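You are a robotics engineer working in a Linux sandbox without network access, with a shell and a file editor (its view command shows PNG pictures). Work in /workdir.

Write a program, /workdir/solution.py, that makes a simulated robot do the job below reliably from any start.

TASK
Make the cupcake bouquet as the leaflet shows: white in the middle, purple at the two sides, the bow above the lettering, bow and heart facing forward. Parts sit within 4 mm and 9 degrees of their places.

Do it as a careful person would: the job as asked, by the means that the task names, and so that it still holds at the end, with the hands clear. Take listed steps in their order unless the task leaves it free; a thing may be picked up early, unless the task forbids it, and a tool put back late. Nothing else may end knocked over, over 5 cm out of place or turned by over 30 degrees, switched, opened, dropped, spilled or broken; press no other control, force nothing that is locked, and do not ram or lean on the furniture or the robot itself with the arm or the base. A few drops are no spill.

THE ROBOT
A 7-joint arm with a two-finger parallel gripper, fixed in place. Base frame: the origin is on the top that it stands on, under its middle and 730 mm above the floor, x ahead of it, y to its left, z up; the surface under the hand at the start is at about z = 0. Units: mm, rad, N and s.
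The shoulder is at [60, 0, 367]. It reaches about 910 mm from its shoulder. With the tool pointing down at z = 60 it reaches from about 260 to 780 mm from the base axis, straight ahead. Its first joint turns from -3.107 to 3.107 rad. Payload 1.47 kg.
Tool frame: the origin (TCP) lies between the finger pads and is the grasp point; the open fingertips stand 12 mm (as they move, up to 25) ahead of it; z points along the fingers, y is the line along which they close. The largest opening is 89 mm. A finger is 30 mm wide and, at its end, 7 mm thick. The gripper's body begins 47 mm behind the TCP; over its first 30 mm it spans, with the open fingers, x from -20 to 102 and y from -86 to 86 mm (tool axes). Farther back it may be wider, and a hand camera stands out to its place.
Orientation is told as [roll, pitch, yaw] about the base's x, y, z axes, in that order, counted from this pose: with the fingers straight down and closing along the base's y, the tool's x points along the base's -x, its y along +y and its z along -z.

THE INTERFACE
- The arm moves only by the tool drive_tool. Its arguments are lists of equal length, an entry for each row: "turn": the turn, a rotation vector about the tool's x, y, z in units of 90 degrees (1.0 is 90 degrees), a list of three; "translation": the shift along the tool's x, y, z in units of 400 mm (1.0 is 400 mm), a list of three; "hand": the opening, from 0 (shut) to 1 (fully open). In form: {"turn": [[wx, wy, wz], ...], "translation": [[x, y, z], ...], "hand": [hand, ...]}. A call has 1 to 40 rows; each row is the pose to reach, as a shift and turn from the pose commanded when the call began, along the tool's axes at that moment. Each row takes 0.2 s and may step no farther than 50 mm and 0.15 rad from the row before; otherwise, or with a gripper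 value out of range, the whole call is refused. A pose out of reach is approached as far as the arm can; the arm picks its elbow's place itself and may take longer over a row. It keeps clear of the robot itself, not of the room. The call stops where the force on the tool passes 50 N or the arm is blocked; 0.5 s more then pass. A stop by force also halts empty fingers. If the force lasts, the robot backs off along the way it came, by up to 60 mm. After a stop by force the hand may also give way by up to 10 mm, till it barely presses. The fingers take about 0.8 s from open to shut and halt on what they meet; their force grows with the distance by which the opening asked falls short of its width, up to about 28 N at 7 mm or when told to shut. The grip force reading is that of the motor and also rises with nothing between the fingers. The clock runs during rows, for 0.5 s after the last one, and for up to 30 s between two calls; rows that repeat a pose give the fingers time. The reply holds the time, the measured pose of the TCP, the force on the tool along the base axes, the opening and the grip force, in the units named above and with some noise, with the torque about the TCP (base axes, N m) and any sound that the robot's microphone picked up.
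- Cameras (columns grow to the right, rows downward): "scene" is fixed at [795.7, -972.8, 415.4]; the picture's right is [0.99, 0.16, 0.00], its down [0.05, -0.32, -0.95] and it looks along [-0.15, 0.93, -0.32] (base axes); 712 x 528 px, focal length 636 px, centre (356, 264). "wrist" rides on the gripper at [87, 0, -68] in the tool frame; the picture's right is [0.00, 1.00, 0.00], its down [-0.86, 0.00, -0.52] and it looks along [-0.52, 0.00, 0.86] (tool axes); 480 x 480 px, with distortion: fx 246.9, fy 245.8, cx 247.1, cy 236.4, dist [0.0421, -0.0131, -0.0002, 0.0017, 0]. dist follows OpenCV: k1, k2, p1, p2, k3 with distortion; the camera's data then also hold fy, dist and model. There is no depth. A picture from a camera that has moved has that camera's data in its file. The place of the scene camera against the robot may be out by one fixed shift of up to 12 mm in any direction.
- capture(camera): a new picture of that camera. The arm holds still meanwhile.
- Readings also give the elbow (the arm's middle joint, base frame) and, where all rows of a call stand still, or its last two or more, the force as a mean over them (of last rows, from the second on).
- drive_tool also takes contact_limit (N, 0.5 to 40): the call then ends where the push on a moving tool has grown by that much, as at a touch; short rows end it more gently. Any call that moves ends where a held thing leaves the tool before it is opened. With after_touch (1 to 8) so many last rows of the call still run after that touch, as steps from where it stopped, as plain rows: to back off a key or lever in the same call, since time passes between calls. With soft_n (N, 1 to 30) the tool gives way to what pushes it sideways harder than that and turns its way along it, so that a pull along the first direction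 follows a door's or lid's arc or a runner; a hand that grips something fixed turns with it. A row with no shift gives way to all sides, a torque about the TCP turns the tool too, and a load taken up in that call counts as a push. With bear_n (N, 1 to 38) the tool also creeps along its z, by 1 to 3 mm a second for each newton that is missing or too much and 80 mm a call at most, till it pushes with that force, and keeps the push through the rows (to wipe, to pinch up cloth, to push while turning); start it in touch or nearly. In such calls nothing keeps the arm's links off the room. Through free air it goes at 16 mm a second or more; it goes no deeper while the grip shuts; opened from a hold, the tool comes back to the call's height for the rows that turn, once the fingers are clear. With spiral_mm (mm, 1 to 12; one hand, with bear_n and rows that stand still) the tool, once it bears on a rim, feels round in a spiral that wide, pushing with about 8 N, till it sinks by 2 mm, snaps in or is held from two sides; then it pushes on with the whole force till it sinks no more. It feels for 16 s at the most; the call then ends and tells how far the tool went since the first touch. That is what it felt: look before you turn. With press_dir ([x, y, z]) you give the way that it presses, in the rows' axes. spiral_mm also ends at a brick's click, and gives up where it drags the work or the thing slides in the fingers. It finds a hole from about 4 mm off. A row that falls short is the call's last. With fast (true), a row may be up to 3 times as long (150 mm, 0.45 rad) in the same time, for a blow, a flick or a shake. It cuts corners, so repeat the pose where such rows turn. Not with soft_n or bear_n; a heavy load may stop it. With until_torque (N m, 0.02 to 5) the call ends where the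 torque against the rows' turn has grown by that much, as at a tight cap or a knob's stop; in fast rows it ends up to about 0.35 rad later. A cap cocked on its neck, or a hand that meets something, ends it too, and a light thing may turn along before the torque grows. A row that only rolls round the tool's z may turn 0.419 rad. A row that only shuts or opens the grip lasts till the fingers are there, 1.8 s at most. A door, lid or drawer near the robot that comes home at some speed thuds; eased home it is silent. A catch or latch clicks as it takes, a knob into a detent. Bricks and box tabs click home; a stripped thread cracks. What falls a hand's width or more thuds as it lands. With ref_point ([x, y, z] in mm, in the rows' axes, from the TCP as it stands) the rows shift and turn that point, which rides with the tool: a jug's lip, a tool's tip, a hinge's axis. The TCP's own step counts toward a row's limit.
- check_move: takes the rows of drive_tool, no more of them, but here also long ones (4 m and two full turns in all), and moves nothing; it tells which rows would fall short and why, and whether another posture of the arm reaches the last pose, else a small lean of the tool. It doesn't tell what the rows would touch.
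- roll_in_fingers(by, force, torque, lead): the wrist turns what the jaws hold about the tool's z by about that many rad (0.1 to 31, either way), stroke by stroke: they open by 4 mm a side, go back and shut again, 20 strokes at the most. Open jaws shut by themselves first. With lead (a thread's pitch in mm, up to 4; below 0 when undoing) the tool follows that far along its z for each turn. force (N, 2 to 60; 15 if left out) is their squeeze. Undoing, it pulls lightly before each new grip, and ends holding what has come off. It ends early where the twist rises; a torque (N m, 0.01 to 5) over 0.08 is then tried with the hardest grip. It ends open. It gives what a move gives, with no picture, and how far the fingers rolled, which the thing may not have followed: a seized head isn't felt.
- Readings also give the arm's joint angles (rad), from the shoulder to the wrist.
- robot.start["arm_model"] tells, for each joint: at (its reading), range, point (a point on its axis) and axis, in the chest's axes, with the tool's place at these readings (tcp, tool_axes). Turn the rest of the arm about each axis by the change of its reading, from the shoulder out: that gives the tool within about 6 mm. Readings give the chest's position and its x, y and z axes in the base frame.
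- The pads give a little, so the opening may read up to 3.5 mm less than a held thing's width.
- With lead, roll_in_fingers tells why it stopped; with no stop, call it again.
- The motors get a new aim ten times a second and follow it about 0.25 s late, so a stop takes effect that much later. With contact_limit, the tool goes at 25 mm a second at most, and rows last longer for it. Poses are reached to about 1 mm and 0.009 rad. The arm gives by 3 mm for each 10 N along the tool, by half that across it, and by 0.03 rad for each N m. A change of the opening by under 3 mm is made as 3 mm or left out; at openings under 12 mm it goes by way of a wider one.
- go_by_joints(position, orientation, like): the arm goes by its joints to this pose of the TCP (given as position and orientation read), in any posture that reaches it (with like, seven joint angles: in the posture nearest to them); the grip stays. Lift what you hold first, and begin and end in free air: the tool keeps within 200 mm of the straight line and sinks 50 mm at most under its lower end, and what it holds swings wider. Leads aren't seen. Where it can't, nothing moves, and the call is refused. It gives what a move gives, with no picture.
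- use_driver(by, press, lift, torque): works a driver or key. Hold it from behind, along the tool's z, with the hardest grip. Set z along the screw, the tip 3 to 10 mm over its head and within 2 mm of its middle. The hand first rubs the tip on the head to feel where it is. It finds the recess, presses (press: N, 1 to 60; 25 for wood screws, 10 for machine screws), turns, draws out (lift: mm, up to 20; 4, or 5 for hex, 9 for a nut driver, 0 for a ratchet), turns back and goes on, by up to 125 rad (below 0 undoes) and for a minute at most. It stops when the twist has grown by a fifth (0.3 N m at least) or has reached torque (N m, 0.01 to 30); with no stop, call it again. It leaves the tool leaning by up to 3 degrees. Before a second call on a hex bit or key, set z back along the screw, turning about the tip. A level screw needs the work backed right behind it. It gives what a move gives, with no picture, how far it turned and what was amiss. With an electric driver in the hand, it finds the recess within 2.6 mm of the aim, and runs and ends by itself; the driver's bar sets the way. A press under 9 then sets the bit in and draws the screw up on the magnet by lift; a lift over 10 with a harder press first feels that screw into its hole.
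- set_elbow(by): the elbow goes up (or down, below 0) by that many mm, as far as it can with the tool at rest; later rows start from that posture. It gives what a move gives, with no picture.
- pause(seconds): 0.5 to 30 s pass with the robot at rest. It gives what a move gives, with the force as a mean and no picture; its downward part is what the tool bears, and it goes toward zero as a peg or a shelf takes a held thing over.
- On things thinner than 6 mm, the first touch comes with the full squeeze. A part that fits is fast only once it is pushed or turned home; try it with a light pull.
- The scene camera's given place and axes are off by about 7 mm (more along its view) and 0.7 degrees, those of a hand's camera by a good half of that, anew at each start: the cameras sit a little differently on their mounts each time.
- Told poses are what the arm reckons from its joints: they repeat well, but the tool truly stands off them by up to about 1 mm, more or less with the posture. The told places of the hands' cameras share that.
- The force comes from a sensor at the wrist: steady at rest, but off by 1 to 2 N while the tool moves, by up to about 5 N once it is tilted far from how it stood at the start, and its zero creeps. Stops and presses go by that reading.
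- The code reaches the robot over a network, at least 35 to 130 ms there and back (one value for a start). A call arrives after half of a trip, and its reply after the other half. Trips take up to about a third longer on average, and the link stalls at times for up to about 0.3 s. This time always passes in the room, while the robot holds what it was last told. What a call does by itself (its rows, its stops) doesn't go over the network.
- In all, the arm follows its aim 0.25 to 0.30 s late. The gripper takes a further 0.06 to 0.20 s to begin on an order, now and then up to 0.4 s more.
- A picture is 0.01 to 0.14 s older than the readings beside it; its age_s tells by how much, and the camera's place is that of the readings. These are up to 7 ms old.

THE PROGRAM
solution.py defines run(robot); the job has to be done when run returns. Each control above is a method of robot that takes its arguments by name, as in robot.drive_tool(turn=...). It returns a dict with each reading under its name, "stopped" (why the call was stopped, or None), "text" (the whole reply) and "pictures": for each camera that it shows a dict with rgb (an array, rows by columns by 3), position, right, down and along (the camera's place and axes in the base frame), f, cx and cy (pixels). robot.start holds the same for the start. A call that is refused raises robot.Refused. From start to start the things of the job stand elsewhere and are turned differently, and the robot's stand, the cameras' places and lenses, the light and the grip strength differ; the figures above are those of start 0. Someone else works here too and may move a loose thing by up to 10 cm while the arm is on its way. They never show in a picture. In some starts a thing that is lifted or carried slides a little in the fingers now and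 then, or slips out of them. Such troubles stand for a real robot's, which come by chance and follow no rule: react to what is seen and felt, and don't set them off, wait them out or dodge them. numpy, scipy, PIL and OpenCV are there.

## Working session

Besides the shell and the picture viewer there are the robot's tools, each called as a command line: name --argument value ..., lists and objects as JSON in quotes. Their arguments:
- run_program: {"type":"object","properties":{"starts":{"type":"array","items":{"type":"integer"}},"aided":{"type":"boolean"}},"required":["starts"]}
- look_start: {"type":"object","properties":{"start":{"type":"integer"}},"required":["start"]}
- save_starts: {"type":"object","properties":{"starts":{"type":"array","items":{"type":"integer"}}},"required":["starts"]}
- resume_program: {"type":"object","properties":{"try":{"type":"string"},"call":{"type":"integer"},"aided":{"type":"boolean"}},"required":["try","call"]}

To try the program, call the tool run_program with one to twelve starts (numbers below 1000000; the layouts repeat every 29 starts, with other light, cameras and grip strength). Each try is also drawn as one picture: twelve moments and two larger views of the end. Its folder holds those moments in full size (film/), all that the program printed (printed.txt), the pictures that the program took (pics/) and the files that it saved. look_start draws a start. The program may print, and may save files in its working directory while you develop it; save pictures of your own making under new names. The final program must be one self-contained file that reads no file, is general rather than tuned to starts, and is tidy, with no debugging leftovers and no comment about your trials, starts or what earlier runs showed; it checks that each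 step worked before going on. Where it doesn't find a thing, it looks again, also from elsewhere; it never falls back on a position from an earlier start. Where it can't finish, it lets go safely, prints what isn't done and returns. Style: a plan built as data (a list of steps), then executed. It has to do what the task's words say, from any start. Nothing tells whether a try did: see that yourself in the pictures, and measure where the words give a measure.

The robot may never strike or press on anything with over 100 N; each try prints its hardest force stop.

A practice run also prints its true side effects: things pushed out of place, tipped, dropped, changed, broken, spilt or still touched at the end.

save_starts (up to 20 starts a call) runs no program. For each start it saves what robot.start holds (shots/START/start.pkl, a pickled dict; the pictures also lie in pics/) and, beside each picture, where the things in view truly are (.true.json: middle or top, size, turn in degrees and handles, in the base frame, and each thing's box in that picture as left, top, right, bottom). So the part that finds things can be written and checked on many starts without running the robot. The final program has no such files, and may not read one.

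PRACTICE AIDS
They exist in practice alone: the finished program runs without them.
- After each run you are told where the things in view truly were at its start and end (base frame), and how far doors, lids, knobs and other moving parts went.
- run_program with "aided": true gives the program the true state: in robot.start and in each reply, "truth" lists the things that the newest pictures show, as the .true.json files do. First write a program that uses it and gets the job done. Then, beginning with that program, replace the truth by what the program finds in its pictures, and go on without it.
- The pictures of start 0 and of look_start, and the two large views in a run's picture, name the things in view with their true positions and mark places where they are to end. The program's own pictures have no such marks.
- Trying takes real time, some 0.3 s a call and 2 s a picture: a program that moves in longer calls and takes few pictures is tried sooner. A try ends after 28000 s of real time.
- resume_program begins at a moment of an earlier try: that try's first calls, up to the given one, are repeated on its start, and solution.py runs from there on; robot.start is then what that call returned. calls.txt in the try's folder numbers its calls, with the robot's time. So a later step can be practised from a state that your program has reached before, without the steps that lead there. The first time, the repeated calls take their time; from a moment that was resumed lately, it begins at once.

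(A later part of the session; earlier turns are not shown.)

```bash
cd /workdir && cat src/40_vision.py
```

```text
# ---------------------------------------------------------------- pictures

COLOURS = {  # hue and its spread in degrees, then the saturations from which it counts at all and in full
    'green': (138, 30, 0.12, 0.3), 'olive': (90, 22, 0.18, 0.3), 'leaf': (120, 45, 0.14, 0.26),
    'pink': (335, 20, 0.12, 0.3), 'red': (357, 13, 0.4, 0.58), 'purple': (272, 27, 0.12, 0.28),
    'wood': (35, 15, 0.28, 0.45), 'golden': (44, 24, 0.25, 0.62)}


def ramp(x, zero, one):
    return np.clip((x - zero) / (one - zero), 0, 1)


def likeness(rgb, colour):
    """How well white-balanced pixels match a named colour, from 0 to 1."""
    pixels = np.ascontiguousarray(rgb, np.float32).reshape(1, -1, 3)
    hue, saturation, value = cv2.cvtColor(pixels, cv2.COLOR_RGB2HSV)[0].T.reshape((3,) + rgb.shape[:-1])
    if colour == 'white':
        return ramp(saturation, 0.33, 0.21) * ramp(value, 55, 85)
    if colour == 'black':
        return ramp(saturation, 0.4, 0.28) * ramp(value, 130, 60)
    centre, spread, low, high = COLOURS[colour]
    off = np.abs((hue - centre + 180) % 360 - 180)
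    match = ramp(off, spread + 5, spread - 5) * ramp(saturation, low, high) * ramp(saturation * value, 5, 10)
    if colour == 'green':  # against the light, the leaves on a cup look almost black
        return np.maximum(match, 0.8 * ramp(value, 70, 55) * ramp(off, 90, 60) * ramp(saturation, 0.03, 0.08))
    return match


def camera_pose(picture):
    axes = np.c_[picture['right'], picture['down'], picture['along']]
    return pose(picture['position'], Rotation.from_matrix(axes).as_matrix())


class Lens:
    """What holds for all pictures of the wrist camera: its mount, its colour cast and its errors."""

    def __init__(self, picture, mount):
        self.mount = mount
        self.focal = np.array([picture['f'], picture['fy']])
        self.centre = np.array([picture['cx'], picture['cy']])
        self.distortion = picture['dist']
        self.error = np.r_[np.zeros(6), -0.003, -0.5, -0.5]  # shift, turn, focal length, centre
        self.doubt = np.diag([3, 3, 4, 0.007, 0.007, 0.007, 0.003, 0.7, 0.7])
        pixels = cv2.blur(picture['rgb'].astype(np.float32), (5, 5))[:280].reshape(-1, 3) + 1
        tints = (pixels / pixels.mean(1, keepdims=True))[(pixels.max(1) < 250) & (pixels.min(1) > 0.7 * pixels.max(1))]
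        shared = [(np.abs(tints[::20] - tint).max(1) < 0.02).sum() for tint in tints[::500]]
        self.cast = np.median(tints[np.abs(tints - tints[::500][np.argmax(shared)]).max(1) < 0.04], 0)  # the grey table

    def project(self, camera, points, error=None):
        """Pixels of points, far off the picture for those that are out of sight."""
        error = self.error if error is None else error
        axes = camera[:3, :3] @ cv2.Rodrigues(error[3:6])[0]
        local = (points - apply(camera, error[:3])) @ axes
        depth = np.maximum(local[..., 2], np.hypot(local[..., 0], local[..., 1]) / 8 + 1e-6)
        x, y = local[..., 0] / depth, local[..., 1] / depth
        k1, k2, p1, p2, k3 = self.distortion
        r = np.minimum(x * x + y * y, 2.2)
        gain = 1 + r * (k1 + r * (k2 + r * k3))
        bent = np.stack([x * gain + 2 * p1 * x * y + p2 * (r + 2 * x * x),
                         y * gain + 2 * p2 * x * y + p1 * (r + 2 * y * y)], -1)
        return bent * self.focal * (1 + error[6]) + self.centre + error[7:9]


def gripper_shapes(opening):
    """Convex pieces, in tool axes, of what the wrist camera sees of the gripper."""
    half, tip = opening / 2, fingertip(opening)
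    end = block((-15, 15), (half, half + 8), [tip])
    root = block((-15, 15), (half, half + 12), [tip - 40])
    joint = block((-16, 16), (half, half + 24), (tip - 38, tip - 62))
    knuckle = block((-16, 16), (half + 20, half + 46), (tip - 72, tip - 95))
    side = [np.r_[end, root], np.r_[joint, knuckle], np.r_[joint, block((-16, 16), (8, 30), [-50])]]
    return side + [points * (1, -1, 1) for points in side] + [block((-24, 26), (-75, 75), (-46, -68))]


def sample(image, pixels, smooth=True):
    grid = pixels.astype(np.float32).reshape(len(pixels), -1, 2)
    found = cv2.remap(image, grid, None, cv2.INTER_LINEAR if smooth else cv2.INTER_NEAREST)
    return found.reshape(pixels.shape[:-1] + image.shape[2:])


class View:
    """One picture of the wrist camera; given the opening, the gripper is masked out."""

    def __init__(self, picture, lens, opening=None):
        self.lens, self.camera = lens, camera_pose(picture)
        self.eye = self.camera[:3, 3]
        self.tool = self.camera @ inv(lens.mount)
        self.rgb = cv2.GaussianBlur(picture['rgb'].astype(np.float32), (0, 0), 0.6) / lens.cast
        free = np.ones(self.rgb.shape[:2], np.uint8)
        for points in gripper_shapes(opening) if opening is not None else ():
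            self.paint(free, apply(self.tool, points), 0)
        self.free = cv2.erode(free, np.ones((3, 3)), borderValue=0)

    def project(self, points, error=None):
        return self.lens.project(self.camera, points, error)

    def paint(self, canvas, points, value):
        """Paints as much of a convex piece as lies before the camera."""
        depth = (points - self.eye) @ self.camera[:3, 2] - 5
        front, back = depth > 0, depth <= 0
        share = depth[front, None] / (depth[front, None] - depth[back])
        cuts = points[front, None] + (points[back] - points[front, None]) * share[..., None]
        if front.any():
            pixels = self.project(np.r_[points[front], cuts.reshape(-1, 3)])
            cv2.fillConvexPoly(canvas, cv2.convexHull(np.round(pixels * 16).astype(np.int32)), value, shift=4)

    def shows(self, point):
        return bool(sample(self.free, self.project(point[None]), smooth=False)[0])

    def without(self, things):
        """The same view with these things masked out."""
        view = copy.copy(self)
        view.free = self.free.copy()
        for thing in things:
            for part in thing.kind.parts:
                self.paint(view.free, apply(thing.pose, part.points), 0)
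        view.free = cv2.erode(view.free, np.ones((5, 5)))
        return view

    def layers(self, thing, others):
        """Which part each pixel shows: 0 if unknown, 1 for the background, 2 + i for part i of the thing."""
        sight = thing.middle - self.eye
        stack = []
        for other in [thing] + others:
            line = other.middle - self.eye
            if angle_between(sight, line) > 1.3 * (thing.kind.radius / norm(sight) + other.kind.radius / norm(line)):
                continue
            rank, top = 0, Z if other.tilt < 50 * DEG else -other.axis * np.sign(other.axis @ line)
            for i, part in enumerate(other.kind.parts):
                centre = apply(other.pose, part.centre)
                if part.facing is None:
                    rank = other.middle[2] + (centre - other.middle) @ top - 0.3 * norm(centre - self.eye) + part.layer
                elif unit(self.eye - centre) @ other.pose[:3, :3] @ part.facing < 0.1 + 2.5 / part.radius:
                    continue
                stack.append((rank, 2 + i if other is thing else 0, apply(other.pose, part.points)))
        canvas, begun = np.ones_like(self.free), False
        for _, label, points in sorted(stack, key=lambda entry: entry[0]):
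            begun = begun or label > 0
            if begun:
                self.paint(canvas, points, label)
        return canvas * self.free


# ---------------------------------------------------------------- fitting shapes to pictures

Edges = namedtuple('Edges', 'view points normals pixels found')


def outline(view, thing, part):
    """Points along a part's outline, in the thing's frame, with their outward directions in the picture."""
    pixels = view.project(apply(thing.pose, part.points))
    ring = cv2.convexHull(pixels.astype(np.float32), returnPoints=False)[:, 0]
    after = np.roll(ring, -1)
    sides = pixels[after] - pixels[ring]
    ends = np.r_[0, np.cumsum(norm(sides, axis=1) + 1e-9)]
    count = int(np.clip(ends[-1] / 3, 14, 70))
    side, share = np.divmod(np.interp((np.arange(count) + 0.5) / count * ends[-1], ends, np.arange(len(ends))), 1)
    side, share = side.astype(int), share[:, None]
    points = part.points[ring[side]] * (1 - share) + part.points[after[side]] * share
    return points, unit(sides[side, ::-1] * (1, -1))


def edge_strength(profiles, colour):
    """How much each place on colour profiles, running outward in half pixels, looks like a part's edge."""
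    slope = profiles[:, 5:-3] - profiles[:, 3:-5]
    if colour == 'hollow':
        return np.maximum(slope[..., 1], 0) * likeness(profiles[:, 6:-2], 'green') * 2
    match, contrast = likeness(profiles, colour), norm(slope, axis=2)
    if colour in COLOURS:
        tint = np.cos(COLOURS[colour][0] * DEG - around(3))
        contrast = np.maximum(0.3 * contrast - slope @ tint, 0.2 * contrast)
    return contrast * np.maximum(match[:, :-8] - match[:, 8:] * (0.85 if colour == 'white' else 1), 0)


def find_edges(view, thing, others, reach):
    """Seeks the visible outline of a thing up to `reach` mm from where its pose puts it."""
    canvas = view.layers(thing, others)
    colours = np.array(['unknown', 'background'] + [str(part.colour) for part in thing.kind.parts])
    span = max(2.0, reach * view.lens.focal[0] / norm(thing.middle - view.eye))
    steps = np.arange(-round(2 * span) - 4, round(2 * span) + 5) / 2
    rows = [(np.zeros((0, 3)), np.zeros((0, 2)), np.zeros((0, 2)), np.zeros(0, bool))]
    for i, part in enumerate(thing.kind.parts):
        if not part.traced:
            continue
        points, normals = outline(view, thing, part)
        pixels = view.project(apply(thing.pose, points))
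        inside, outside = (sample(canvas, pixels + normals * s, smooth=False) for s in (-1.0, 2.5))
        own = (inside == 2 + i) | ((inside == 3 + i) & (colours[inside] == 'hollow'))
        seen = own & (outside > 0) & (colours[outside] != part.colour) & (colours[outside] != 'hollow')
        if part.colour == 'hollow':
            seen &= outside > 1  # a rim thinner than this is not resolved
        if not seen.any():
            continue
        points, normals, pixels = points[seen], normals[seen], pixels[seen]
        strength = edge_strength(sample(view.rgb, pixels[:, None] + normals[:, None] * steps[:, None]), part.colour)
        before, peak, after = strength[:, :-2], strength[:, 1:-1], strength[:, 2:]
        worth = np.sqrt(peak) * (peak >= before) * (peak >= after) * (peak > 1.5) / (1 + (steps[5:-5] / span) ** 2)
        best = np.arange(len(points)), worth.argmax(1)
        offset = steps[5:-5][best[1]] + (after - before)[best] / np.maximum(4 * (2 * peak - before - after)[best], 1e-3)
        found = worth[best] > 0
        rows.append((points, normals, pixels + normals * (offset * found)[:, None], found))
    return Edges(view, *(np.concatenate(column) for column in zip(*rows)))


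def misses(edges, at, error=None):
    """How many pixels the edges that were found lie off the outline of a thing at the given pose."""
    return np.concatenate([((e.view.project(apply(at, e.points), error) - e.pixels) * e.normals).sum(1)[e.found]
                           for e in edges] + [np.zeros(0)])


def fit(thing, views, others, spread, reach, frame=None, calibrate=False):
    """The thing, moved so that its outlines lie on the edges in the views.

    `spread` tells how far it may be off, as a shift and a turn in its own axes or those of `frame`.
    With `calibrate`, the errors of the lens are estimated along with it.
    """
    if not views:
        return thing
    lens = views[0].lens
    pivot = pose(thing.kind.middle, np.eye(3) if frame is None else (inv(thing.pose) @ frame)[:3, :3])
    state, error = np.zeros(15 if calibrate else 6), lens.error
    certainty = np.eye(len(state))

    def placed(x):
        return thing.pose @ pivot @ twist(x[:6] * spread) @ inv(pivot)

    def residuals(x):
        return misses(edges, placed(x), error + lens.doubt @ x[6:] if calibrate else None)

    for _ in range(14):
        edges = [find_edges(view, Thing(thing.kind, placed(state)), others, reach) for view in views]
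        miss = residuals(state)
        if len(miss) < 8:
            break
        slopes = np.stack([(residuals(state + 0.01 * step) - miss) * 100 for step in np.eye(len(state))], 1)
        change, left = np.zeros(len(state)), miss
        for _ in range(5):
            noise = max(0.4, 0.15 * reach, 1.5 * np.median(np.abs(left)))
            weighted = slopes.T / (4 * (noise ** 2 + left ** 2))
            certainty = weighted @ slopes + np.eye(len(state))
            change = -np.linalg.solve(certainty, weighted @ miss + state)
            left = miss + slopes @ change
        state = state + change
        if calibrate:
            lens.error = error + lens.doubt @ state[6:]
        moved = np.abs(left - miss).mean()
        if moved < 0.05 and reach < 2:
            break
        reach *= 0.85 if moved > 1 else 0.5
    if calibrate:
        lens.doubt = lens.doubt @ np.linalg.cholesky(inv(certainty)[6:, 6:])
    return Thing(thing.kind, placed(state))


def coverage(thing, views, others):
    """From 0 to 1, how well a thing's visible surface shows each of its colours, and that surface in mm2."""
    matched, area = Counter(), Counter()
    for view in views:
        pixel = (norm(thing.middle - view.eye) / view.lens.focal[0]) ** 2
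        canvas = view.layers(thing, others)
        inner = np.flatnonzero(cv2.erode(canvas, np.ones((3, 3))) > 1)
        labels, pixels = canvas.ravel()[inner], view.rgb.reshape(-1, 3)[inner]
        for label in np.unique(labels):
            colour = thing.kind.parts[label - 2].colour
            if colour:
                colour = colour.replace('hollow', 'green')
                match = likeness(pixels[labels == label], colour)
                matched[colour] += match.sum() * pixel
                area[colour] += len(match) * pixel
    if not area:
        return 0, 0
    if thing.kind.name in (PINK.name, PURPLE.name):
        matched['golden'] = max(matched['golden'], area['golden'] / 4)  # foil may mirror the grey table instead
    shares = [(matched[colour] + 1) / (area[colour] + 5) for colour in area]
    return np.exp(np.average(np.log(shares), weights=np.sqrt(list(area.values())))), sum(area.values())


def support(thing, views, others):
    """The share of a thing's visible outline that lies on edges in the views."""
    hits = sought = 0
    for view in views:
        edges = find_edges(view, thing, others, 2)
        tolerance = 0.8 * max(1, view.lens.focal[0] / norm(thing.middle - view.eye))
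        hits += np.exp(-0.5 * (misses([edges], thing.pose) / tolerance) ** 2).sum()
        sought += len(edges.found)
    return hits / (sought + 3)


def evidence(thing, views, others):
    """From 0 to 1, how well the views bear out that the thing is there."""
    return support(thing, views, others) * coverage(thing, views, others)[0]


def stick_end(pick, view):
    """From 0 to 1, how plainly a view shows a white bar that ends where a pick's stick does."""
    corners = view.project(apply(pick.pose, pick.kind.parts[0].points))
    foot, top = corners[::2], corners[1::2]
    along = unit(foot.mean(0) - top.mean(0))
    end = foot[np.argsort(foot @ along)[-2:]].mean(0)
    side = along[::-1] * (1, -1) * (norm(foot - end, axis=1).min() + 4)
    steps = np.outer(np.linspace(0.3, 4, 8), along)
    white = likeness(sample(view.rgb, end + [-steps, steps, side - steps, -side - steps]), 'white').mean(1)
    return white[0] * np.prod(1 - white[1:])


def lens_from_fingers(pictures, mount):
    """A lens corrected so that the fully open fingers show where they really are."""
    trials = []
    for picture in pictures:
        lens = Lens(pictures[0], mount)
        view = View(picture, lens)
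        fingers = fit(Thing(FINGERS, view.tool), [view], [], (0.2, 0.2, 0.3, 0.003, 0.003, 0.003), 12, calibrate=True)
        trials.append((support(fingers, [view], []), lens))
    return max(trials, key=lambda trial: trial[0])[1]
```

```bash
cd /workdir && cat src/50_search.py; cat src/70_grips.py
```

```text
# ---------------------------------------------------------------- finding things on the table

CELL = 5.0
GRID = np.stack(np.meshgrid(np.arange(-500, 1060, CELL), np.arange(-1060, 860, CELL)), -1)

DRAWINGS = [(-132, 187, 1), (5, 192, 0.7), (138, 190, 0.6),  # x, y, darkness
            (-134, 48, 0.35), (3, 57, 1), (138, 72, 1)]
Pattern = namedtuple('Pattern', 'colour size places')
FOIL_CASE, FALLEN_CASE = (Pattern('golden', 60, [(0, 0, z)]) for z in (12, 26))
PATTERNS = {  # the patches of colour by which each kind shows up from above
    POT: [Pattern('leaf', 150, [(0, 0, 85)])],
    LEAFLET: [Pattern('leaf', 70, [apply(SHEET, (x, y, 0)) for x, y, darkness in DRAWINGS if darkness > 0.65])],
    RACK: [Pattern('wood', 110, [(x, y, 8) for x in (-135, -45, 45, 135) for y in (-35, 35)])],
    HEART: [Pattern('red', 35, [(0, 0, z)]) for z in (128, 10)],
    BOW: [Pattern('pink', 35, [(0, 0, z)]) for z in (88, 10)],
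    PINK: [Pattern('pink', 50, [(0, 0, 36)]), FOIL_CASE, FALLEN_CASE],
    PURPLE: [Pattern('purple', 50, [(0, 0, 36)]), FOIL_CASE, FALLEN_CASE],
    WHITE: [FOIL_CASE, Pattern('white', 50, [(0, 0, 42)]), FALLEN_CASE],
    CUP: [Pattern('leaf', 50, [(0, 0, 28)])]}

RESTS = {  # the ways a part may stand or lie, the usual ones first: tilt in degrees, height of its middle
    CUP: [(0, 33), (45, 27), (90, 27), (135, 25), (180, 9)],
    HEART: [(0, 128), (90, 8), (180, 15)],
    BOW: [(0, 86), (90, 8), (180, 13)],
    **{kind: [(0, 30), (76, 24), (108, 24), (180, 20), (150, 21)] for kind in CUPCAKES}}
FLOORS = {CUP: (0, 10), HEART: (8, 8), BOW: (8, 8), **{kind: (0, 4) for kind in CUPCAKES}}  # on table, tray or rack

LOOSE = np.array([8, 8, 8, 0.25, 0.25, 0.25])
UPRIGHT = np.array([3, 3, 2, 0.004, 0.004, 0.05])
FLAT = np.array([15, 15, 0.5, 0.002, 0.002, 0.2])
SURE, LIKELY, FAINT = 0.6, 0.35, 0.24  # scores of evidence
ENOUGH = {kind: 0.48 if kind in CUPCAKES else SURE for kind in RESTS}  # the score that ends a search


def consensus(views, colour, height):
    """For each cell of the grid, the share of the views that show the colour at this height."""
    coarse = cv2.resize(GRID, None, fx=0.25, fy=0.25, interpolation=cv2.INTER_AREA)
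    points = np.dstack([coarse, np.full(coarse.shape[:2], height)])
    total, count = np.zeros((2,) + GRID.shape[:2], np.float32)
    for view in views:
        pixels = cv2.resize(view.project(points), GRID.shape[1::-1])
        seen = sample(view.free, pixels, smooth=False) > 0
        if seen.any():
            total[seen] += likeness(sample(view.rgb, pixels)[seen], colour)
            count += seen
    return total / np.maximum(count, 2)


def candidates(kind, views, known, count, floor=0):
    """Poses where the views hint at a thing of this kind, on the table or on a higher floor; the strongest first."""
    for colour, size, places in PATTERNS[kind]:
        under = POT if floor else None if colour == 'golden' else RACK
        rest = [view.without([thing for thing in known if thing.kind is not under]) for view in views]
        disc = cv2.getStructuringElement(cv2.MORPH_ELLIPSE, (2 * round(size / CELL) + 1,) * 2)
        patches = {}
        for z in {round(place[2], -1) for place in places}:
            smooth = cv2.GaussianBlur(consensus(rest, colour, floor + z), (0, 0), size / CELL / 4)
            patches[z] = cv2.morphologyEx(smooth, cv2.MORPH_TOPHAT, disc)
        best, yaws = np.zeros((2,) + GRID.shape[:2], np.float32)
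        for yaw in around(72 if len(places) > 1 else 1):
            shifts = -np.round(np.array(places) @ about(2, yaw).T / CELL).astype(int)
            score = np.mean([np.roll(patches[round(p[2], -1)], s[:2], (1, 0)) for p, s in zip(places, shifts)], 0)
            yaws[score > best] = yaw
            best = np.maximum(best, score)
        peaks = (best == cv2.dilate(best, np.ones((7, 7)))) & (best > 0.02) & (norm(GRID - SHOULDER[:2], axis=2) < 1000)
        for i in np.argsort(-best[peaks])[:count]:
            yield pose(np.r_[GRID[peaks][i], 0], about(2, yaws[peaks][i]))


def best_fit(starts, views, others, spread, reach, frame=None):
    fits = [fit(start, views, others, spread, reach, frame) for start in starts]
    return max(((thing, evidence(thing, views, others)) for thing in fits), key=lambda pair: pair[1])


def lowest(thing):
    return min(apply(thing.pose, part.points)[:, 2].min() for part in thing.kind.parts)


def resting(kind, middle, yaw, tilt, along=0):
    return Thing(kind, pose(middle, about(2, yaw) @ about(0, tilt * DEG)) @ pose(along * Z - kind.middle))


def fallen(kind, place, views):
    """Guesses at a pick that lies or leans near a place: its head shows by its colour, its stick as a bright line."""
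    def shown(images, blur, points):
        return sum(np.sqrt(sample(cv2.GaussianBlur(image * view.free, (0, 0), blur), view.project(points)))
                   for image, view in zip(images, views))

    colours = [likeness(view.rgb, kind.parts[1].colour) for view in views]
    lines = [cv2.morphologyEx(view.rgb.min(2), cv2.MORPH_TOPHAT, np.ones((13, 13))) for view in views]
    spots = place + block(range(-40, 41, 4), range(-40, 41, 4), range(0, 130, 4))
    head = spots[shown(colours, 8, spots).argmax()]
    axes = (about(2, around(120))[:, None] @ about(0, np.arange(20, 130, 3) * DEG) @ Z).reshape(-1, 3)
    sticks = head - axes[:, None] * np.linspace(28, kind.middle[2], 12)[:, None]
    flat = pose(head, axes_along(axes[shown(lines, 1.5, sticks).sum(1).argmax()], Z))
    return [Thing(kind, flat @ turn(2, roll) @ pose(-kind.middle)) for roll in around(12)[:6]]


def settle(kind, place, views, others, floor=0):
    """The way a part stands or lies near a place that suits the views best, with its score."""
    def shifted(thing, by):
        return [Thing(kind, pose(shift) @ thing.pose) for shift in [0 * Z, *lathe((by, 0), sides=6)]]

    def best_coloured(things, count, least):
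        colours = np.array([coverage(thing, seeing, others)[0] for thing in things])
        return [things[i] for i in np.argsort(-colours)[:count] if colours[i] > least]

    best = None, 0
    for tilt, height in RESTS[kind]:
        middle = np.r_[place[:2], floor + height]
        seeing = sorted((view for view in views if view.shows(middle)), key=lambda view: norm(view.eye - middle))[:4]
        if not seeing:
            continue
        if kind in PICKS and tilt == 90:
            hiding = [other for other in others if other.kind in RESTS or other.kind is POT and not floor]
            starts = fallen(kind, middle, [view.without(hiding) for view in seeing])
        elif kind in PICKS:
            starts = [resting(kind, middle, yaw, tilt) for yaw in around(16)[:8]]
        elif tilt % 180:  # the patch of colour that led here may be either end of the part
            turned = [[resting(kind, middle, yaw, tilt, along) for along in (0, 14, -9)] for yaw in around(12)]
            starts = [start for guesses in turned for rough in best_coloured(guesses, 1, 0.2)
                      for start in best_coloured(shifted(rough, 7), 1, 0)]
        else:
            starts = shifted(resting(kind, middle, 0, tilt), 10)
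        for start in best_coloured(starts, 6 if tilt else 4, 0.25):
            if best[1] < SURE + (0.15 if tilt else 0):
                thing = fit(start, seeing, others, LOOSE, 10)
                odd = np.interp(thing.tilt / DEG, (10, 30, 80, 130), (0, 0.03, 0.03, 0.15))
                score = evidence(thing, seeing, others) - odd
                if -6 < lowest(thing) - floor < 30 and score > best[1]:
                    best = thing, score
        if best[1] > ENOUGH[kind]:
            break
    return best


def orient_pot(pot, views, others):
    """Fits a pot of unknown yaw. Its round sockets repeat every 60 degrees, so all six turns are compared."""
    places = pot.pose, fit(pot, views, others, FLAT, 30).pose
    starts = [Thing(pot.kind, at @ turn(2, yaw)) for at in places for yaw in around(24)[:4]]
    pot, _ = best_fit(starts, views, others, FLAT, 12)
    turned = [Thing(pot.kind, pot.pose @ turn(2, yaw)) for yaw in around(6)]
    return best_fit([max(turned, key=lambda thing: evidence(thing, views, others))], views, others, FLAT, 4)


def leaflet_misfit(at, views):
    """How the darkness over the sheet differs from that of its drawings: from 0 for a match to 1 for none."""
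    x, y = np.meshgrid(np.arange(-200, 201, 8.0), np.arange(8, 260, 8.0))
    drawn = sum(darkness * (np.hypot((x - cx) / 45, (y - cy) / 40) < 1) for cx, cy, darkness in DRAWINGS)
    points = apply(at @ SHEET, np.dstack([x, y, 0 * x]))
    agreement, weight = 0, 0.3
    for view in views:
        pixels = view.project(points)
        seen = sample(view.free, pixels, smooth=False) > 0
        if seen.mean() > 0.3 and unit(view.eye - points.mean((0, 1))) @ (at @ SHEET)[:3, 2] > 0.2:
            share = seen.mean() - 0.3
            agreement += share * np.corrcoef(drawn[seen], -sample(view.rgb, pixels).min(2)[seen] + 1e-3 * x[seen])[0, 1]
            weight += share
    return 1 - agreement / weight


def find_leaflet(views, known):
    def placed(at, x):
        return at @ pose((x[0], x[1], 0), about(2, x[2] / 200))

    best = None, 0.65
    for at in candidates(LEAFLET, views, known, 6):
        result = minimize(lambda x: leaflet_misfit(placed(at, x), views), np.zeros(3), method='Nelder-Mead',
                          options=dict(initial_simplex=np.r_[np.eye(3) * 25, np.zeros((1, 3))] - 6,
                                       xatol=1, fatol=0.01))
        if result.fun < best[1]:
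            best = Thing(LEAFLET, placed(at, result.x)), result.fun
    return best[0]


def find_fixture(kind, views, known, shape=None):
    """The pot or the rack, or None."""
    best = None, FAINT if kind is POT else LIKELY
    for at in candidates(kind, views, known, 3):
        start = Thing(shape or kind, at)
        seeing = [view for view in views if view.shows(start.middle)]
        if seeing:
            found = orient_pot(start, seeing, known) if kind is POT else best_fit([start], seeing, known, FLAT, 40)
            best = max(best, found, key=lambda pair: pair[1])
        if best[1] > SURE:
            break
    return best[0]


def find_parts(kind, count, views, known):
    """Up to `count` loose parts of a kind."""
    sure, likely = [], []
    for at in candidates(kind, views, known, count + 5) if count else ():
        if len(sure) < count and all(norm((at[:3, 3] - thing.middle)[:2]) > 25 for thing in sure):
            thing, score = settle(kind, at[:3, 3], views, known + sure)
            if score > LIKELY and all(norm(thing.middle - other.middle) > 25 for other in sure):
                sure.append(thing) if score > ENOUGH[kind] else likely.append((score, thing))
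    for _, thing in sorted(likely, key=lambda pair: -pair[0]):
        if len(sure) < count and all(norm(thing.middle - other.middle) > 25 for other in sure):
            sure.append(thing)
    return sure


# ---------------------------------------------------------------- choosing grips

Hold = namedtuple('Hold', [
    'cost',
    'width',  # of the part, between the pads
    'turns',  # of that line from the part's y, in degrees
    'height',  # of that line on the part
    'lean',  # how far the fingers may lean from the part's axis, in degrees
    'spots',  # where the line may meet the pads: off their middle and behind their ends, the best first
    'squeeze'])  # the openings to ask for, one after the other
PAD_ENDS = (0, 4), (-11, 4), (11, 4), (0, 3), (-13, 3), (13, 3)
HOLDS = {
    CUP: [Hold(0, 50, (0,), 28.2, 90, ((0, 6),), (52, 42)),
          Hold(10, 50, (0,), 28.2, 135, ((0, 6), (-10, 5), (10, 5)), (52, 42))],
    HEART: [Hold(0, 12, (0, 180), 117, 90, ((0, 13), (0, 6)), (15, 0)),
            Hold(3, 50, (90, 270), 122, 135, ((0, 10), *PAD_ENDS), (53, 42)),
            *[Hold(25, STICK, (90, 270), height, 135, PAD_ENDS, (0,)) for height in (74, 45, 15)]],
    BOW: [Hold(0, 14, (0, 180), 78, 90, ((0, 12), (0, 6)), (17, 0)),
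          Hold(3, 55, (90, 270), 78, 135, ((0, 10), *PAD_ENDS), (58, 47)),
          *[Hold(25, STICK, (90, 270), height, 135, PAD_ENDS, (0,)) for height in (35, 15)]],
    **{kind: [Hold(0, 48, (0,), 29, 90, ((0, 12), (0, 8)), (52, 43.3)),
              Hold(10, 48, (0,), 29, 135, ((0, 12), (0, 6), (-9, 6), (9, 6)), (52, 43.3))] for kind in CUPCAKES}}
SET_DOWN = {CUP: (0, 50, 90), HEART: (90,), BOW: (90,),  # the tilts, in degrees, at which a part may be set down
            **{kind: (0, 76, 108) for kind in CUPCAKES}}
HOVER, LIFT = 70.0, 50.0
RELEASE = 9.0  # how much wider than a part the fingers open to let it go
BACK_TO_FRONT = 30  # the cost of turning a pick round; its two faces look alike
STICK_HIDDEN = 15  # the cost of a lean at which a pick's head hides its stick from the camera
CAMERA_LOW = 1  # the cost of the opposite lean, for the other parts
DRAG_OPENING = 13.0

Grip = namedtuple('Grip', 'cost hold tool opening posture')  # `tool` is told in the part's frame
Drag = namedtuple('Drag', 'cost tool stroke posture')


def symmetries(kind):
    return turn(2, around(2 if kind in PICKS else 24))


def on_pot(thing):
    return lowest(thing) > 50


def way_out(thing):
    """A part that stands in a socket is drawn out along its axis, any other straight up."""
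    return thing.axis if on_pot(thing) and thing.tilt < 40 * DEG else Z


def freeing(thing):
    """The stroke that takes a part out of its socket, or just off the table."""
    socketed = on_pot(thing) or thing.kind not in CUPCAKES and thing.tilt < 12 * DEG
    return way_out(thing) * (SEAT_DEPTH[thing.kind] + 6 if socketed else 8)


def lifts(thing, tool, hand, others):
    """The strokes that free a gripped part and take it up, past whatever overhangs it or the hand."""
    points = np.vstack([part.points[::2] for part in thing.kind.parts])
    centres, radii = np.r_[apply(thing.pose, points), apply(tool, hand[:, :3])], np.r_[0 * points[:, 0], hand[:, 3]]
    first, straight = freeing(thing), way_out(thing) * LIFT
    ends = np.r_[[straight, -HOVER * tool[:3, 2]], lathe((20, LIFT), (45, LIFT), (45, first[2] + 20), sides=12)]
    tracks = np.r_[np.linspace(first, ends, 6)[1:], [ends + 25 * Z, ends + 50 * Z]]
    gaps = np.minimum(clearance(centres + tracks[:, :, None], radii, others), 9)
    merit = gaps[:5].min(0) + gaps.mean(0) / 2 - norm(ends - straight, axis=1) / 20
    best = np.argmax(merit - 100 * np.isnan(postures(pose(ends) @ tool)[:, 0]))
    return [first, ends[best] - first] if best else [straight]


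def lying_poses(kind, place, tilt):
    """Poses in which a part with this tilt is let go at a place: on the table or, a flat pick, just over it."""
    things = [resting(kind, np.r_[place, 0], yaw, tilt) for yaw in around(8 if tilt else 1)]
    return [pose((2 * (kind in PICKS) - lowest(thing)) * Z) @ thing.pose for thing in things]


def stroke_costs(tools, strokes, hand, things):
    """The cost of working at each tool pose, going there and away straight along the strokes.

    It is infinite where that cannot be done. Also gives the postures at the first stroke's far end.
    """
    costs, hovers = np.full(len(tools), np.inf), np.zeros((len(tools), 7))
    gap = clearance(*hand_at(tools, hand), things)
    left = np.flatnonzero(gap > 1.5)
    q = postures(tools[left])
    left, q = left[np.isfinite(q[:, 0])], q[np.isfinite(q[:, 0])]
    costs[left] = awkwardness(q)
    for stroke in strokes[::-1]:
        hovers[left] = postures((pose(stroke) @ tools)[left], near=q)
        smooth = np.abs(hovers[left] - q).max(1) < 0.8
        costs[left[~smooth]] = np.inf
        left, q = left[smooth], q[smooth]
        costs[left] += 0.5 * awkwardness(hovers[left])
        for share in (0, 0.15, 0.35, 0.65, 1):
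            gap[left] = np.minimum(gap[left], clearance(*robot_balls(q + (hovers[left] - q) * share, hand), things))
    return np.where(gap > 1.2, costs + 15 / np.maximum(gap, 1), np.inf), hovers


def distrust(tools, failed):
    """What tool poses cost for being like those that have led to trouble; too much of it rules them out."""
    costs = np.zeros(len(tools))
    for tool, blame in failed:
        off = tools - tool
        costs += blame * ((norm(off[:, :3, 3], axis=1) < 25) & (norm(off[:, :3, :3], axis=(1, 2)) < 0.5))
    return np.where(costs > 40, np.inf, costs)


def placings(kind, grips, width, targets, things, failed):
    """For each grip, each target pose and each turn that leaves the part looking the same:
    the part's pose, the cost of putting it there and the posture from which to do so."""
    ends = np.concatenate([target @ symmetries(kind) for target in targets])
    outward = np.repeat([way_out(Thing(kind, target)) for target in targets], len(symmetries(kind)), 0)
    hand = np.r_[hand_balls(width + RELEASE), hand_balls(width - 5)]
    tools = (ends @ grips[:, None]).reshape(-1, 4, 4)
    hover = HOVER + 25 * (kind is HEART)  # until it is gauged, its stick stays above the cupcakes
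    costs, hovers = stroke_costs(tools, [np.tile(outward * hover, (len(grips), 1))], hand, things)
    costs += distrust(tools, failed)
    if width == STICK and ends[0, 2, 2] > 0.5:  # on their way out, the fingers would take a standing pick along
        costs += np.inf
    if kind in PICKS:
        costs[1::2] += BACK_TO_FRONT
    return ends, costs.reshape(len(grips), -1), hovers.reshape(len(grips), -1, 7)


def useful_grips(kind, targets, things, failed, hold):
    """The grips of a hold with which a part can be put at one of the targets, and at what cost."""
    options = [(*spot, turned * DEG, lean * DEG) for spot in hold.spots for turned in hold.turns
               for lean in range(-hold.lean, hold.lean + 1, 15)]
    sides, depths, turns, leans = np.transpose(options)
    grips = (pose(hold.height * Z, about(2, turns) @ DOWN_AXES) @ turn(1, leans)
             @ pose(np.outer(sides, X) + np.outer(depths - fingertip(hold.width - 2), Z)))
    costs = hold.cost + placings(kind, grips, hold.width, targets, things, failed)[1].min(1)
    costs += (leans / 0.6) ** 2 + 0.4 * (depths[0] - depths) + 0.5 * np.abs(sides)
    costs += STICK_HIDDEN * (leans > 0) if kind in PICKS else CAMERA_LOW * (leans < -20 * DEG)
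    return grips[np.isfinite(costs)], costs[np.isfinite(costs)]


def taking_costs(thing, grips, opening, eye, others):
    """The cost of taking a part with each grip, and the posture from which to go in."""
    tools, hand = thing.pose @ grips, hand_balls(opening)
    back = -HOVER * tools[:, :3, 2]
    costs, hovers = stroke_costs(tools, [back, freeing(thing)], hand, others)
    costs[clearance(*hand_at(tools, hand), [thing]) < 1] = np.inf
    sights = tools[:, :3, :3] @ eye + tools[:, :3, 3] + back - thing.middle
    hidden = clearance(thing.middle + sights[:, None] * np.linspace(0.25, 1, 8)[:, None], 8, others) < 0
    return costs + 6 * hidden, hovers


def best_grip(thing, useful, eye, others, failed):
    """The best of the grips that `useful` gives for each hold, unlike the tool poses that have failed; or None."""
    best, least = None, np.inf
    spins = symmetries(thing.kind)[:1 if thing.kind in PICKS else None]
    for hold in HOLDS[thing.kind]:
        if least < hold.cost + 4 or not len(useful(hold)[0]):
            continue
        grips, later = useful(hold)
        grips = (spins @ grips[:, None]).reshape(-1, 4, 4)
        extra = np.repeat(later, len(spins)) + distrust(thing.pose @ grips, failed)
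        for spare, tight in ((16, 0), (8, 3)):
            if least > extra.min() + tight + 1:
                costs, hovers = taking_costs(thing, grips, hold.width + spare, eye, others)
                costs += extra + tight
                i = costs.argmin()
                if costs[i] < least:
                    best, least = Grip(costs[i], hold, grips[i], hold.width + spare, hovers[i]), costs[i]
    return best


def best_drag(pick, others):
    """The way to draw a fallen pick by its head to a free place within easy reach; or None."""
    hand = hand_balls(DRAG_OPENING)
    head = apply(pick.pose, np.vstack([part.points for part in pick.kind.parts[1:]])) + 3 * Z
    strokes = lathe((50, 0), (90, 0), (140, 0), sides=24)
    strokes = strokes[clearance(head + np.linspace(0, strokes, 16)[1:, :, None], 0, others).min(0) > 0.5]
    ends = pick.middle + strokes
    crowding = (clearance((ends[:, None] + lathe((55, 0), (70, 110), sides=12))[:, :, None], 0, others) < 0).mean(1)
    later = np.abs(norm((ends - SHOULDER)[:, :2], axis=1) - 400) + 500 * crowding
    drags = []
    for lean, heading, roll in itertools.product((0.4, 0.8, 1.5), around(12), around(4)):
        axes = axes_along(about(2, heading) @ X * lean - Z, Z) @ about(2, roll)
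        lowest_edge = -15 * math.cos(roll), (DRAG_OPENING / 2 + 7) * math.sin(roll), fingertip(DRAG_OPENING)
        tool = pose(np.r_[pick.middle[:2], head[:, 2].max()] - axes @ lowest_edge, axes)
        costs, hovers = stroke_costs(np.tile(tool, (len(strokes), 1, 1)), [-HOVER * axes[:, 2], strokes], hand, others)
        costs += later + 20 * (roll > 0)
        drags += [Drag(costs[i], tool, strokes[i], hovers[i]) for i in np.flatnonzero(costs < np.inf)]
    return min(drags, key=lambda drag: drag.cost, default=None)
```

```bash
cd /workdir && cat src/60_arm.py; sed -n 60,157p src/30_shapes.py; cat dev/z11.py; cat dev/sum.sh
```

```text
# ---------------------------------------------------------------- moving the arm

RISES = 60, 130, 230  # heights over a pose from which the arm may come down to it
TOLLS = {25: 1, 6: 12}  # how dear a swing is that keeps so far off things
GENTLE_LEG = 100  # parts are carried in legs this short, on which the arm gathers little speed


class Trouble(Exception):
    """Something went wrong in a way that another attempt may mend."""
    blame = 8  # the cost that it adds to the tool pose aimed at


class NoWay(Trouble):
    """The arm cannot get to a posture."""
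    blame = 25


class Lost(Trouble):
    """A thing is not where it was thought to be."""

    def __init__(self, kind, place):
        super().__init__(f'the {kind.name} is not where it was')
        self.kind, self.place = kind, place


def neutral(azimuth):
    """A high pose near the column, from which the whole table can be reached."""
    outward = about(2, azimuth) @ X
    return pose(SHOULDER * X + 420 * outward + 440 * Z, axes_along(-Z, outward))


def bearing(place):
    return math.atan2(place[1], place[0] - SHOULDER[0])


def swing_path(a, b):
    """Postures evenly between two postures, and the places of the TCP in them."""
    path = np.linspace(a, b, 6 + int(np.abs(b - a).max() / 0.04))
    return path, forward(path)[0][:, :3, 3]


def swing_is_clear(a, b, hand, things, room):
    """Whether the arm can swing from one posture to another, with up to this much room the farther from both."""
    path, track = swing_path(a, b)
    gaps = clearance(*robot_balls(path, hand), things)
    ends = [gaps[i] - 2 + 0.1 * np.maximum(norm(track - track[i], axis=1) - 60, 0) for i in (0, -1)]
    return bool((gaps >= np.minimum(np.minimum(*ends), room)).all())


def legs(a, b, longest):
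    """The ends of the pieces of a swing that are each straight enough, and roll the arm little enough, for one call."""
    _, track = swing_path(a, b)
    line = np.linspace(track[0], track[-1], len(track))
    straight = norm(track - line, axis=1).max() < 160 and track[:, 2].min() > line[:, 2].min() - 35
    if straight and np.abs(b - a)[[2, 4]].max() < 0.75 and norm(np.diff(track, axis=0), axis=1).sum() < longest:
        return [b]
    return legs(a, (a + b) / 2, longest) + legs((a + b) / 2, b, longest)


def stopovers(posture, least_rise):
    """Postures by way of which the arm may leave or reach a posture; the last is the neutral one."""
    tool = forward(posture)[0]
    away = about(2, bearing(tool[:3, 3])) @ X * np.clip((500 - norm(tool[:2, 3])) / 400, -0.6, 0.6)
    raised = [pose(way * rise) @ tool for rise in RISES if rise >= least_rise for way in (Z, Z + away)]
    high = postures([neutral(bearing(tool[:3, 3]))])[0]
    return [q for q in (*postures(raised, near=posture), np.r_[high[:4], posture[4:]], high) if np.isfinite(q[0])]


def route(start, goal, hand, things, least_rise):
    """The shortest clear way from one posture to another as a list of swings, or None."""
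    leaving, reaching = stopovers(start, least_rise), stopovers(goal, least_rise)
    nodes = np.array([start, *leaving, (leaving[-1] + reaching[-1]) / 2, *reaching, goal])
    lengths = 0.5 + norm(nodes - nodes[:, None], axis=2) - 0.5 * np.eye(len(nodes))
    allowed = np.tile(np.r_[clearance(*robot_balls(nodes[:-1], hand), things) > 8, True], (len(nodes), 1))
    if least_rise and forward(start)[0][2, 3] < 350:
        allowed[0, len(leaving) + 1:] = False
    if least_rise and forward(goal)[0][2, 3] < 350:
        allowed[:-len(reaching) - 1, -1] = False
    queue, reached = [(0, 0, [0], 0)], set()
    while queue:
        _, cost, way, room = heapq.heappop(queue)
        last = way[-1]
        if last in reached or last and not swing_is_clear(*nodes[way[-2:]], hand, things, room):
            continue
        if last == len(nodes) - 1:
            return list(itertools.pairwise(nodes[way]))
        reached.add(last)
        for i, (room, toll) in itertools.product(np.flatnonzero(allowed[last]), TOLLS.items()):
            so_far = cost + toll * lengths[last, i]
            heapq.heappush(queue, (so_far + lengths[i, -1], so_far, way + [i], room))
    return None


class Arm:
    def __init__(self, robot):
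        self.robot = robot
        self.asked = FULL_OPENING
        self.note(robot.start)

    def note(self, reply, aim=None):
        """Takes in the readings. `aim` is the pose last commanded, from which the next rows count."""
        self.tool = pose(reply['position'], Rotation.from_euler('xyz', reply['orientation']).as_matrix() @ DOWN_AXES)
        self.joints = np.array(reply['joint angles'])
        self.opening, self.grip_force = reply['opening'], reply['grip_force']
        self.stopped = reply.get('stopped')
        self.aim = self.tool if aim is None or self.stopped or apart(aim, self.tool)[0] > 4 else aim

    def drive(self, rows, opening, **options):
        self.asked = opening
        reply = self.robot.drive_tool(turn=(rows[:, 3:] / (math.pi / 2)).tolist(),
                                      translation=(rows[:, :3] / 400).tolist(),
                                      hand=[float(opening) / FULL_OPENING] * len(rows), **options)
        self.note(reply, None if {'soft_n', 'bear_n'} & set(options) else self.aim @ twist(rows[-1]))

    def grip(self, opening):
        self.drive(np.zeros((1, 6)), opening)

    def await_steady_grip(self):
        """Waits until the fingers, which may chatter on a soft part, have come to rest."""
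        readings = []
        for _ in range(20):
            readings.append((self.opening, self.grip_force))
            if len(readings) > 2 and (np.ptp(readings[-3:], axis=0) < (0.6, 1.5)).all():
                return
            self.note(self.robot.pause(seconds=0.6), self.aim)

    def slide(self, goal, pace=20.0, **options):
        """Goes straight towards a pose, `pace` mm a row, and tells how far from it the tool ended."""
        step = untwist(inv(self.aim) @ goal)
        count = int(np.clip(math.ceil(max(norm(step[:3]) / pace, norm(step[3:]) / 0.08)), 1, 40))
        self.drive(step * np.arange(1, count + 1)[:, None] / count, self.asked, **options)
        distance, angle = apart(self.tool, goal)
        return max(distance, 60 * angle)

    def bear(self, direction, stroke=(0, 0, 0), **forces):
        """Presses in a direction, for three seconds on the spot or slowly along a stroke."""
        axes = self.tool[:3, :3]
        rows = np.linspace(0, np.r_[stroke @ axes, 0, 0, 0], 40 if any(stroke) else 15)
        self.drive(rows, self.asked, press_dir=(direction @ axes).tolist(), **forces)

    def swing(self, posture):
        """Goes by the joints and tells whether it arrived.

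        If that is refused, it feels its way straight there or, if the tool has to turn, goes in two halves.
        """
        goal = forward(posture)[0]
        orientation = Rotation.from_matrix(goal[:3, :3] @ DOWN_AXES).as_euler('xyz')
        try:
            self.note(self.robot.go_by_joints(position=goal[:3, 3].tolist(), orientation=orientation.tolist(),
                                              like=posture.tolist()), goal)
        except self.robot.Refused:
            distance, angle = apart(self.tool, goal)
            if angle > 15 * DEG:
                return self.swing((self.joints + posture) / 2) and self.swing(posture)
            if distance > 1.2 * RISES[-1] or angle > 3 * DEG:
                raise
            if self.slide(goal, pace=5, contact_limit=5) > 5 and not self.stopped:
                raise
        return apart(self.tool, goal)[0] < 5

    def travel(self, goal, hand, things, carrying):
        """Takes a clear way to a posture, and tells whether the arm arrived or was stopped on the way."""
        for least_rise in (0, *RISES):
            way = route(self.joints, goal, hand, things, least_rise)
            if way:
                ends = [end for a, b in way for end in legs(a, b, GENTLE_LEG if carrying else np.inf)]
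                with contextlib.suppress(self.robot.Refused):
                    return all(self.swing(end) and not (carrying and self.stopped) for end in ends)
        raise NoWay('the arm has no clear way')
        return self.pose[:3, 2]

    @property
    def tilt(self):
        return angle_between(self.axis, Z)


def socket(azimuth, radius, height, tilt):
    """The frame of a socket's mouth on the pot, whose lettering faces -y."""
    return turn(2, (azimuth + 90) * DEG) @ pose((0, -radius, height), about(0, tilt * DEG))


ROUND_SOCKETS = {'right': socket(0, 66.2, 99.9, 24), 'back right': socket(60, 66.2, 99.9, 24),
                 'back left': socket(120, 66.2, 99.9, 24), 'left': socket(180, 66.2, 99.9, 24),
                 'front left': socket(240, 66.2, 99.9, 24), 'front right': socket(300, 66.2, 99.9, 24),
                 'middle': socket(0, 0, 117.5, 0)}
SQUARE_SOCKETS = {'back': socket(90, 66.8, 96.9, 0) @ turn(2, math.pi), 'front': socket(270, 81.4, 92.3, 35)}
SOCKETS = {**ROUND_SOCKETS, **SQUARE_SOCKETS}


def pot_parts():
    parts = [Part(lathe((66, 0), (81, 62), (81, 69))),
             Part(lathe((74.7, 69.0), (56, 80), (38, 87), (19, 91.5), sides=64), 'olive', layer=-20)]
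    for name, mouth in SOCKETS.items():
        if name in ROUND_SOCKETS:
            tube, hole = lathe((8.5, -24), (8.5, 0)), lathe((4.6, -2.7))
        else:
            tube, hole = block((-6.5, 6.5), (-6.5, 6.5), (-25, 0)), block((-3.25, 3.25), (-3.25, 3.25), [-2.2])
        parts += [Part(apply(mouth, tube), 'green', traced=False),
                  Part(apply(mouth, hole), 'hollow', facing=mouth[:3, 2])]
    return parts


def cupcake(colour):
    return Kind(colour + ' cupcake', [Part(lathe((17.5, 0), (24.4, 27), (23.4, 30)), 'golden'),
                                      Part(lathe((23.2, 32.4), (23.6, 34.2), (21.6, 40), (12, 46)), colour)], 28)


@functools.cache
def as_seated(kind):
    """What shows of a part in its place: a cupcake's foot is hidden, and its foil case mirrors the cup."""
    if kind not in CUPCAKES:
        return kind
    case, cake = lathe((20.3, 11), (23.9, 25)), lathe((23.9, 25), (24.4, 27), (23.4, 30))
    return Kind(kind.name, [Part(case), Part(cake, 'golden'), kind.parts[1]], 28)


def shaft(length):
    return Part(block((-STICK / 2, STICK / 2), (-STICK / 2, STICK / 2), (0, length)), 'white')


STICK = 5.6
HEART_LOBE = [(0, 92.6), (22.3, 115), (24.7, 122.6), (22.2, 129.6), (17.5, 133.1),
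              (12.2, 134.6), (6.5, 132.4), (0, 127)]
BOW_WING = [(2.8, 74.5), (21.8, 65.6), (27, 70), (27.1, 88), (22.7, 90.8), (3.3, 82.4)]
BOW_KNOT = [(x, z) for x in (-5.2, 5.2) for z in (71.6, 83.4)]
BOW_TAIL = [(1.7, 73), (6.3, 54.5), (16.4, 55.1), (5.7, 73.4)]
SHEET = pose((0, -96, 0), about(0, 59 * DEG))
POSTS = [(x, y) for x in (-70, 0, 70, 140) for y in (-37, 37)] + [(-145, 37)]

POT = Kind('pot', pot_parts(), 80)
CUP = Kind('stem cup', [Part(lathe((4, 0), (4, 20)), 'green'), Part(lathe((24.8, 20.2), (25.1, 36.2)), 'green'),
                        Part(lathe((22.6, 36.2)), 'hollow', facing=Z)], 28.5)
CUPCAKES = WHITE, PINK, PURPLE = cupcake('white'), cupcake('pink'), cupcake('purple')
HEART = Kind('heart', [shaft(94)] + [Part(slab(HEART_LOBE, 12, side), 'red') for side in (1, -1)], 120)
BOW = Kind('bow', [shaft(72), Part(slab(BOW_KNOT, 13.4, bevel=2.2), 'pink')]
           + [Part(points, 'pink') for side in (1, -1)
              for points in (slab(BOW_WING, 11.4, side, 2.2), slab(BOW_TAIL, 2.8, side))], 78)
PICKS = HEART, BOW
BULK = {CUP: [(6, 7), (28, 27)], HEART: [(5, 6), (30, 8), (55, 8), (80, 10), (115, 29)],  # balls: height, radius
        BOW: [(5, 6), (30, 8), (77, 31)], **{kind: [(14, 23), (28, 26)] for kind in CUPCAKES}}
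RACK = Kind('rack', [Part(block((-170, 170), (-70, 70), (0, 8)), 'wood', layer=-200)]
            + [Part(lathe((10, 8), (10, 30), sides=12) + (x, y, 0), 'wood', traced=False) for x, y in POSTS], 8)
LEAFLET = Kind('leaflet', [Part(np.r_[apply(SHEET, block((-218, 218), (-4, 310), (0, 6))),
                                      block((-218, 218), [102], [0])], layer=-40)], 130)
FINGERS = Kind('fingers', [part for s in (1, -1) for part in (
    Part(block((-14.8, 14.8), (s * 44.4, s * 52), (-12, 12.1)), 'black'),
    Part(block((-20, 20), (s * 41, s * 65), (-28, -8)), layer=100))], 0)
STAND = Thing(Kind('stand', [Part(points) for points in (
    block((-130, 141), (-126, 216), (85, 119)), lathe((112, 0), (112, 85)),
    lathe((64, 119), (52, 300)) + (60, 0, 0), lathe((80, 300), (80, 430)) + (60, 0, 0),
    lathe((32, 119), (32, 1500)) + (-100, 170, 0))], 200), np.eye(4))


def clearance(centres, radii, things):
    """The least gap between balls (..., k) and the table or any of the things."""
    radii = np.broadcast_to(radii, centres.shape[:-1]).ravel()
    flat = centres.reshape(-1, 3)
    gap = np.minimum(flat[:, 2] - radii, FAR)
    for thing in things:
        near = np.flatnonzero(norm(flat - thing.middle, axis=1) - radii - thing.kind.radius < gap)
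        local = apply(inv(thing.pose), flat[near])
        for part in thing.kind.parts:
            close = norm(local - part.centre, axis=1) - radii[near] - part.radius < gap[near]
            if part.facing is None and close.any():
                i = near[close]
                gap[i] = np.minimum(gap[i], (local[close] @ DIRECTIONS.T - part.support).max(1) - radii[i])
    return gap.reshape(centres.shape[:-1]).min(-1)
import sys; src=open('z9.py').read().split("if __name__")[0].replace('070_start192','071_start196'); exec(src)
def G(n):
    i=P[n]; return get(i,[d['opening'] for nm,k,d in L[:i] if isinstance(d,dict) and 'opening' in d][-1])
for n in (26,28,37,43):
    v=G(n); T=table_of(v.world); v=v.without([Thing(HEART,v.tool@v.world['held'][1])])
    for sh in ((0,0,0),(15,0,0),(0,30,0),(-40,40,0),(40,-40,0)):
        at=pose(sh)@T.pot.pose; seated=[Thing(s.kind,at@at_rest(s)) for s in T.done]
        b=Thing(POT,at),[v],T.around_pot()+seated; w=Thing(T.bouquet(),at),[v],T.around_pot()
        if n in(26,28) or not any(sh): print(n,sh,'bare',np.round(coverage(*b),2),round(support(*b),2),'whole',np.round(coverage(*w),2),round(support(*w),2))
V=[G(n) for n in (74,75,76)]; T=table_of(V[0].world); kn=T.things(); true=np.array([222.4,127.4,6])
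print([int(norm(at[:2,3]-true[:2])) for at in candidates(HEART,V,kn,6)]); t,s=settle(HEART,true,V,kn); print(t and t.middle,s)
print([ (i,L[i][2].get('stopped'),np.round(L[i][2].get('position',0)),L[i][2].get('force')) for i in range(313,316)])
#!/bin/sh
# notable events of a run
cd /workdir
for d in runs/$1*; do
  echo "== ${d#*start}: $(tail -1 $d/dev.txt) $(cat $d/printed.txt) $(grep 'seat heart' $d/dev.txt | tail -1 | cut -c9-80)"
  grep -h "RAISED\|STOP\|NOTE\|Error\|REFUSED\|MISSING" $d/dev.txt | grep -v "take .*RAISED\|approach .*RAISED\|insert .*RAISED\|put_down.*RAISED\|attempt.*Lost\|resists\|lower_into/slide.*as much\|lift NOTE\|held 0.[23]\|on pot NOTE.* 0\.0\|on pot NOTE.*e-0" | sed -e 's/execute.attempt.//; s/the force on the tool changed by as much.*/TOUCH/; s/; the commanded pose.*//; s/.*MISSING/MISSING/' | cut -c1-${2:-130}
done
```

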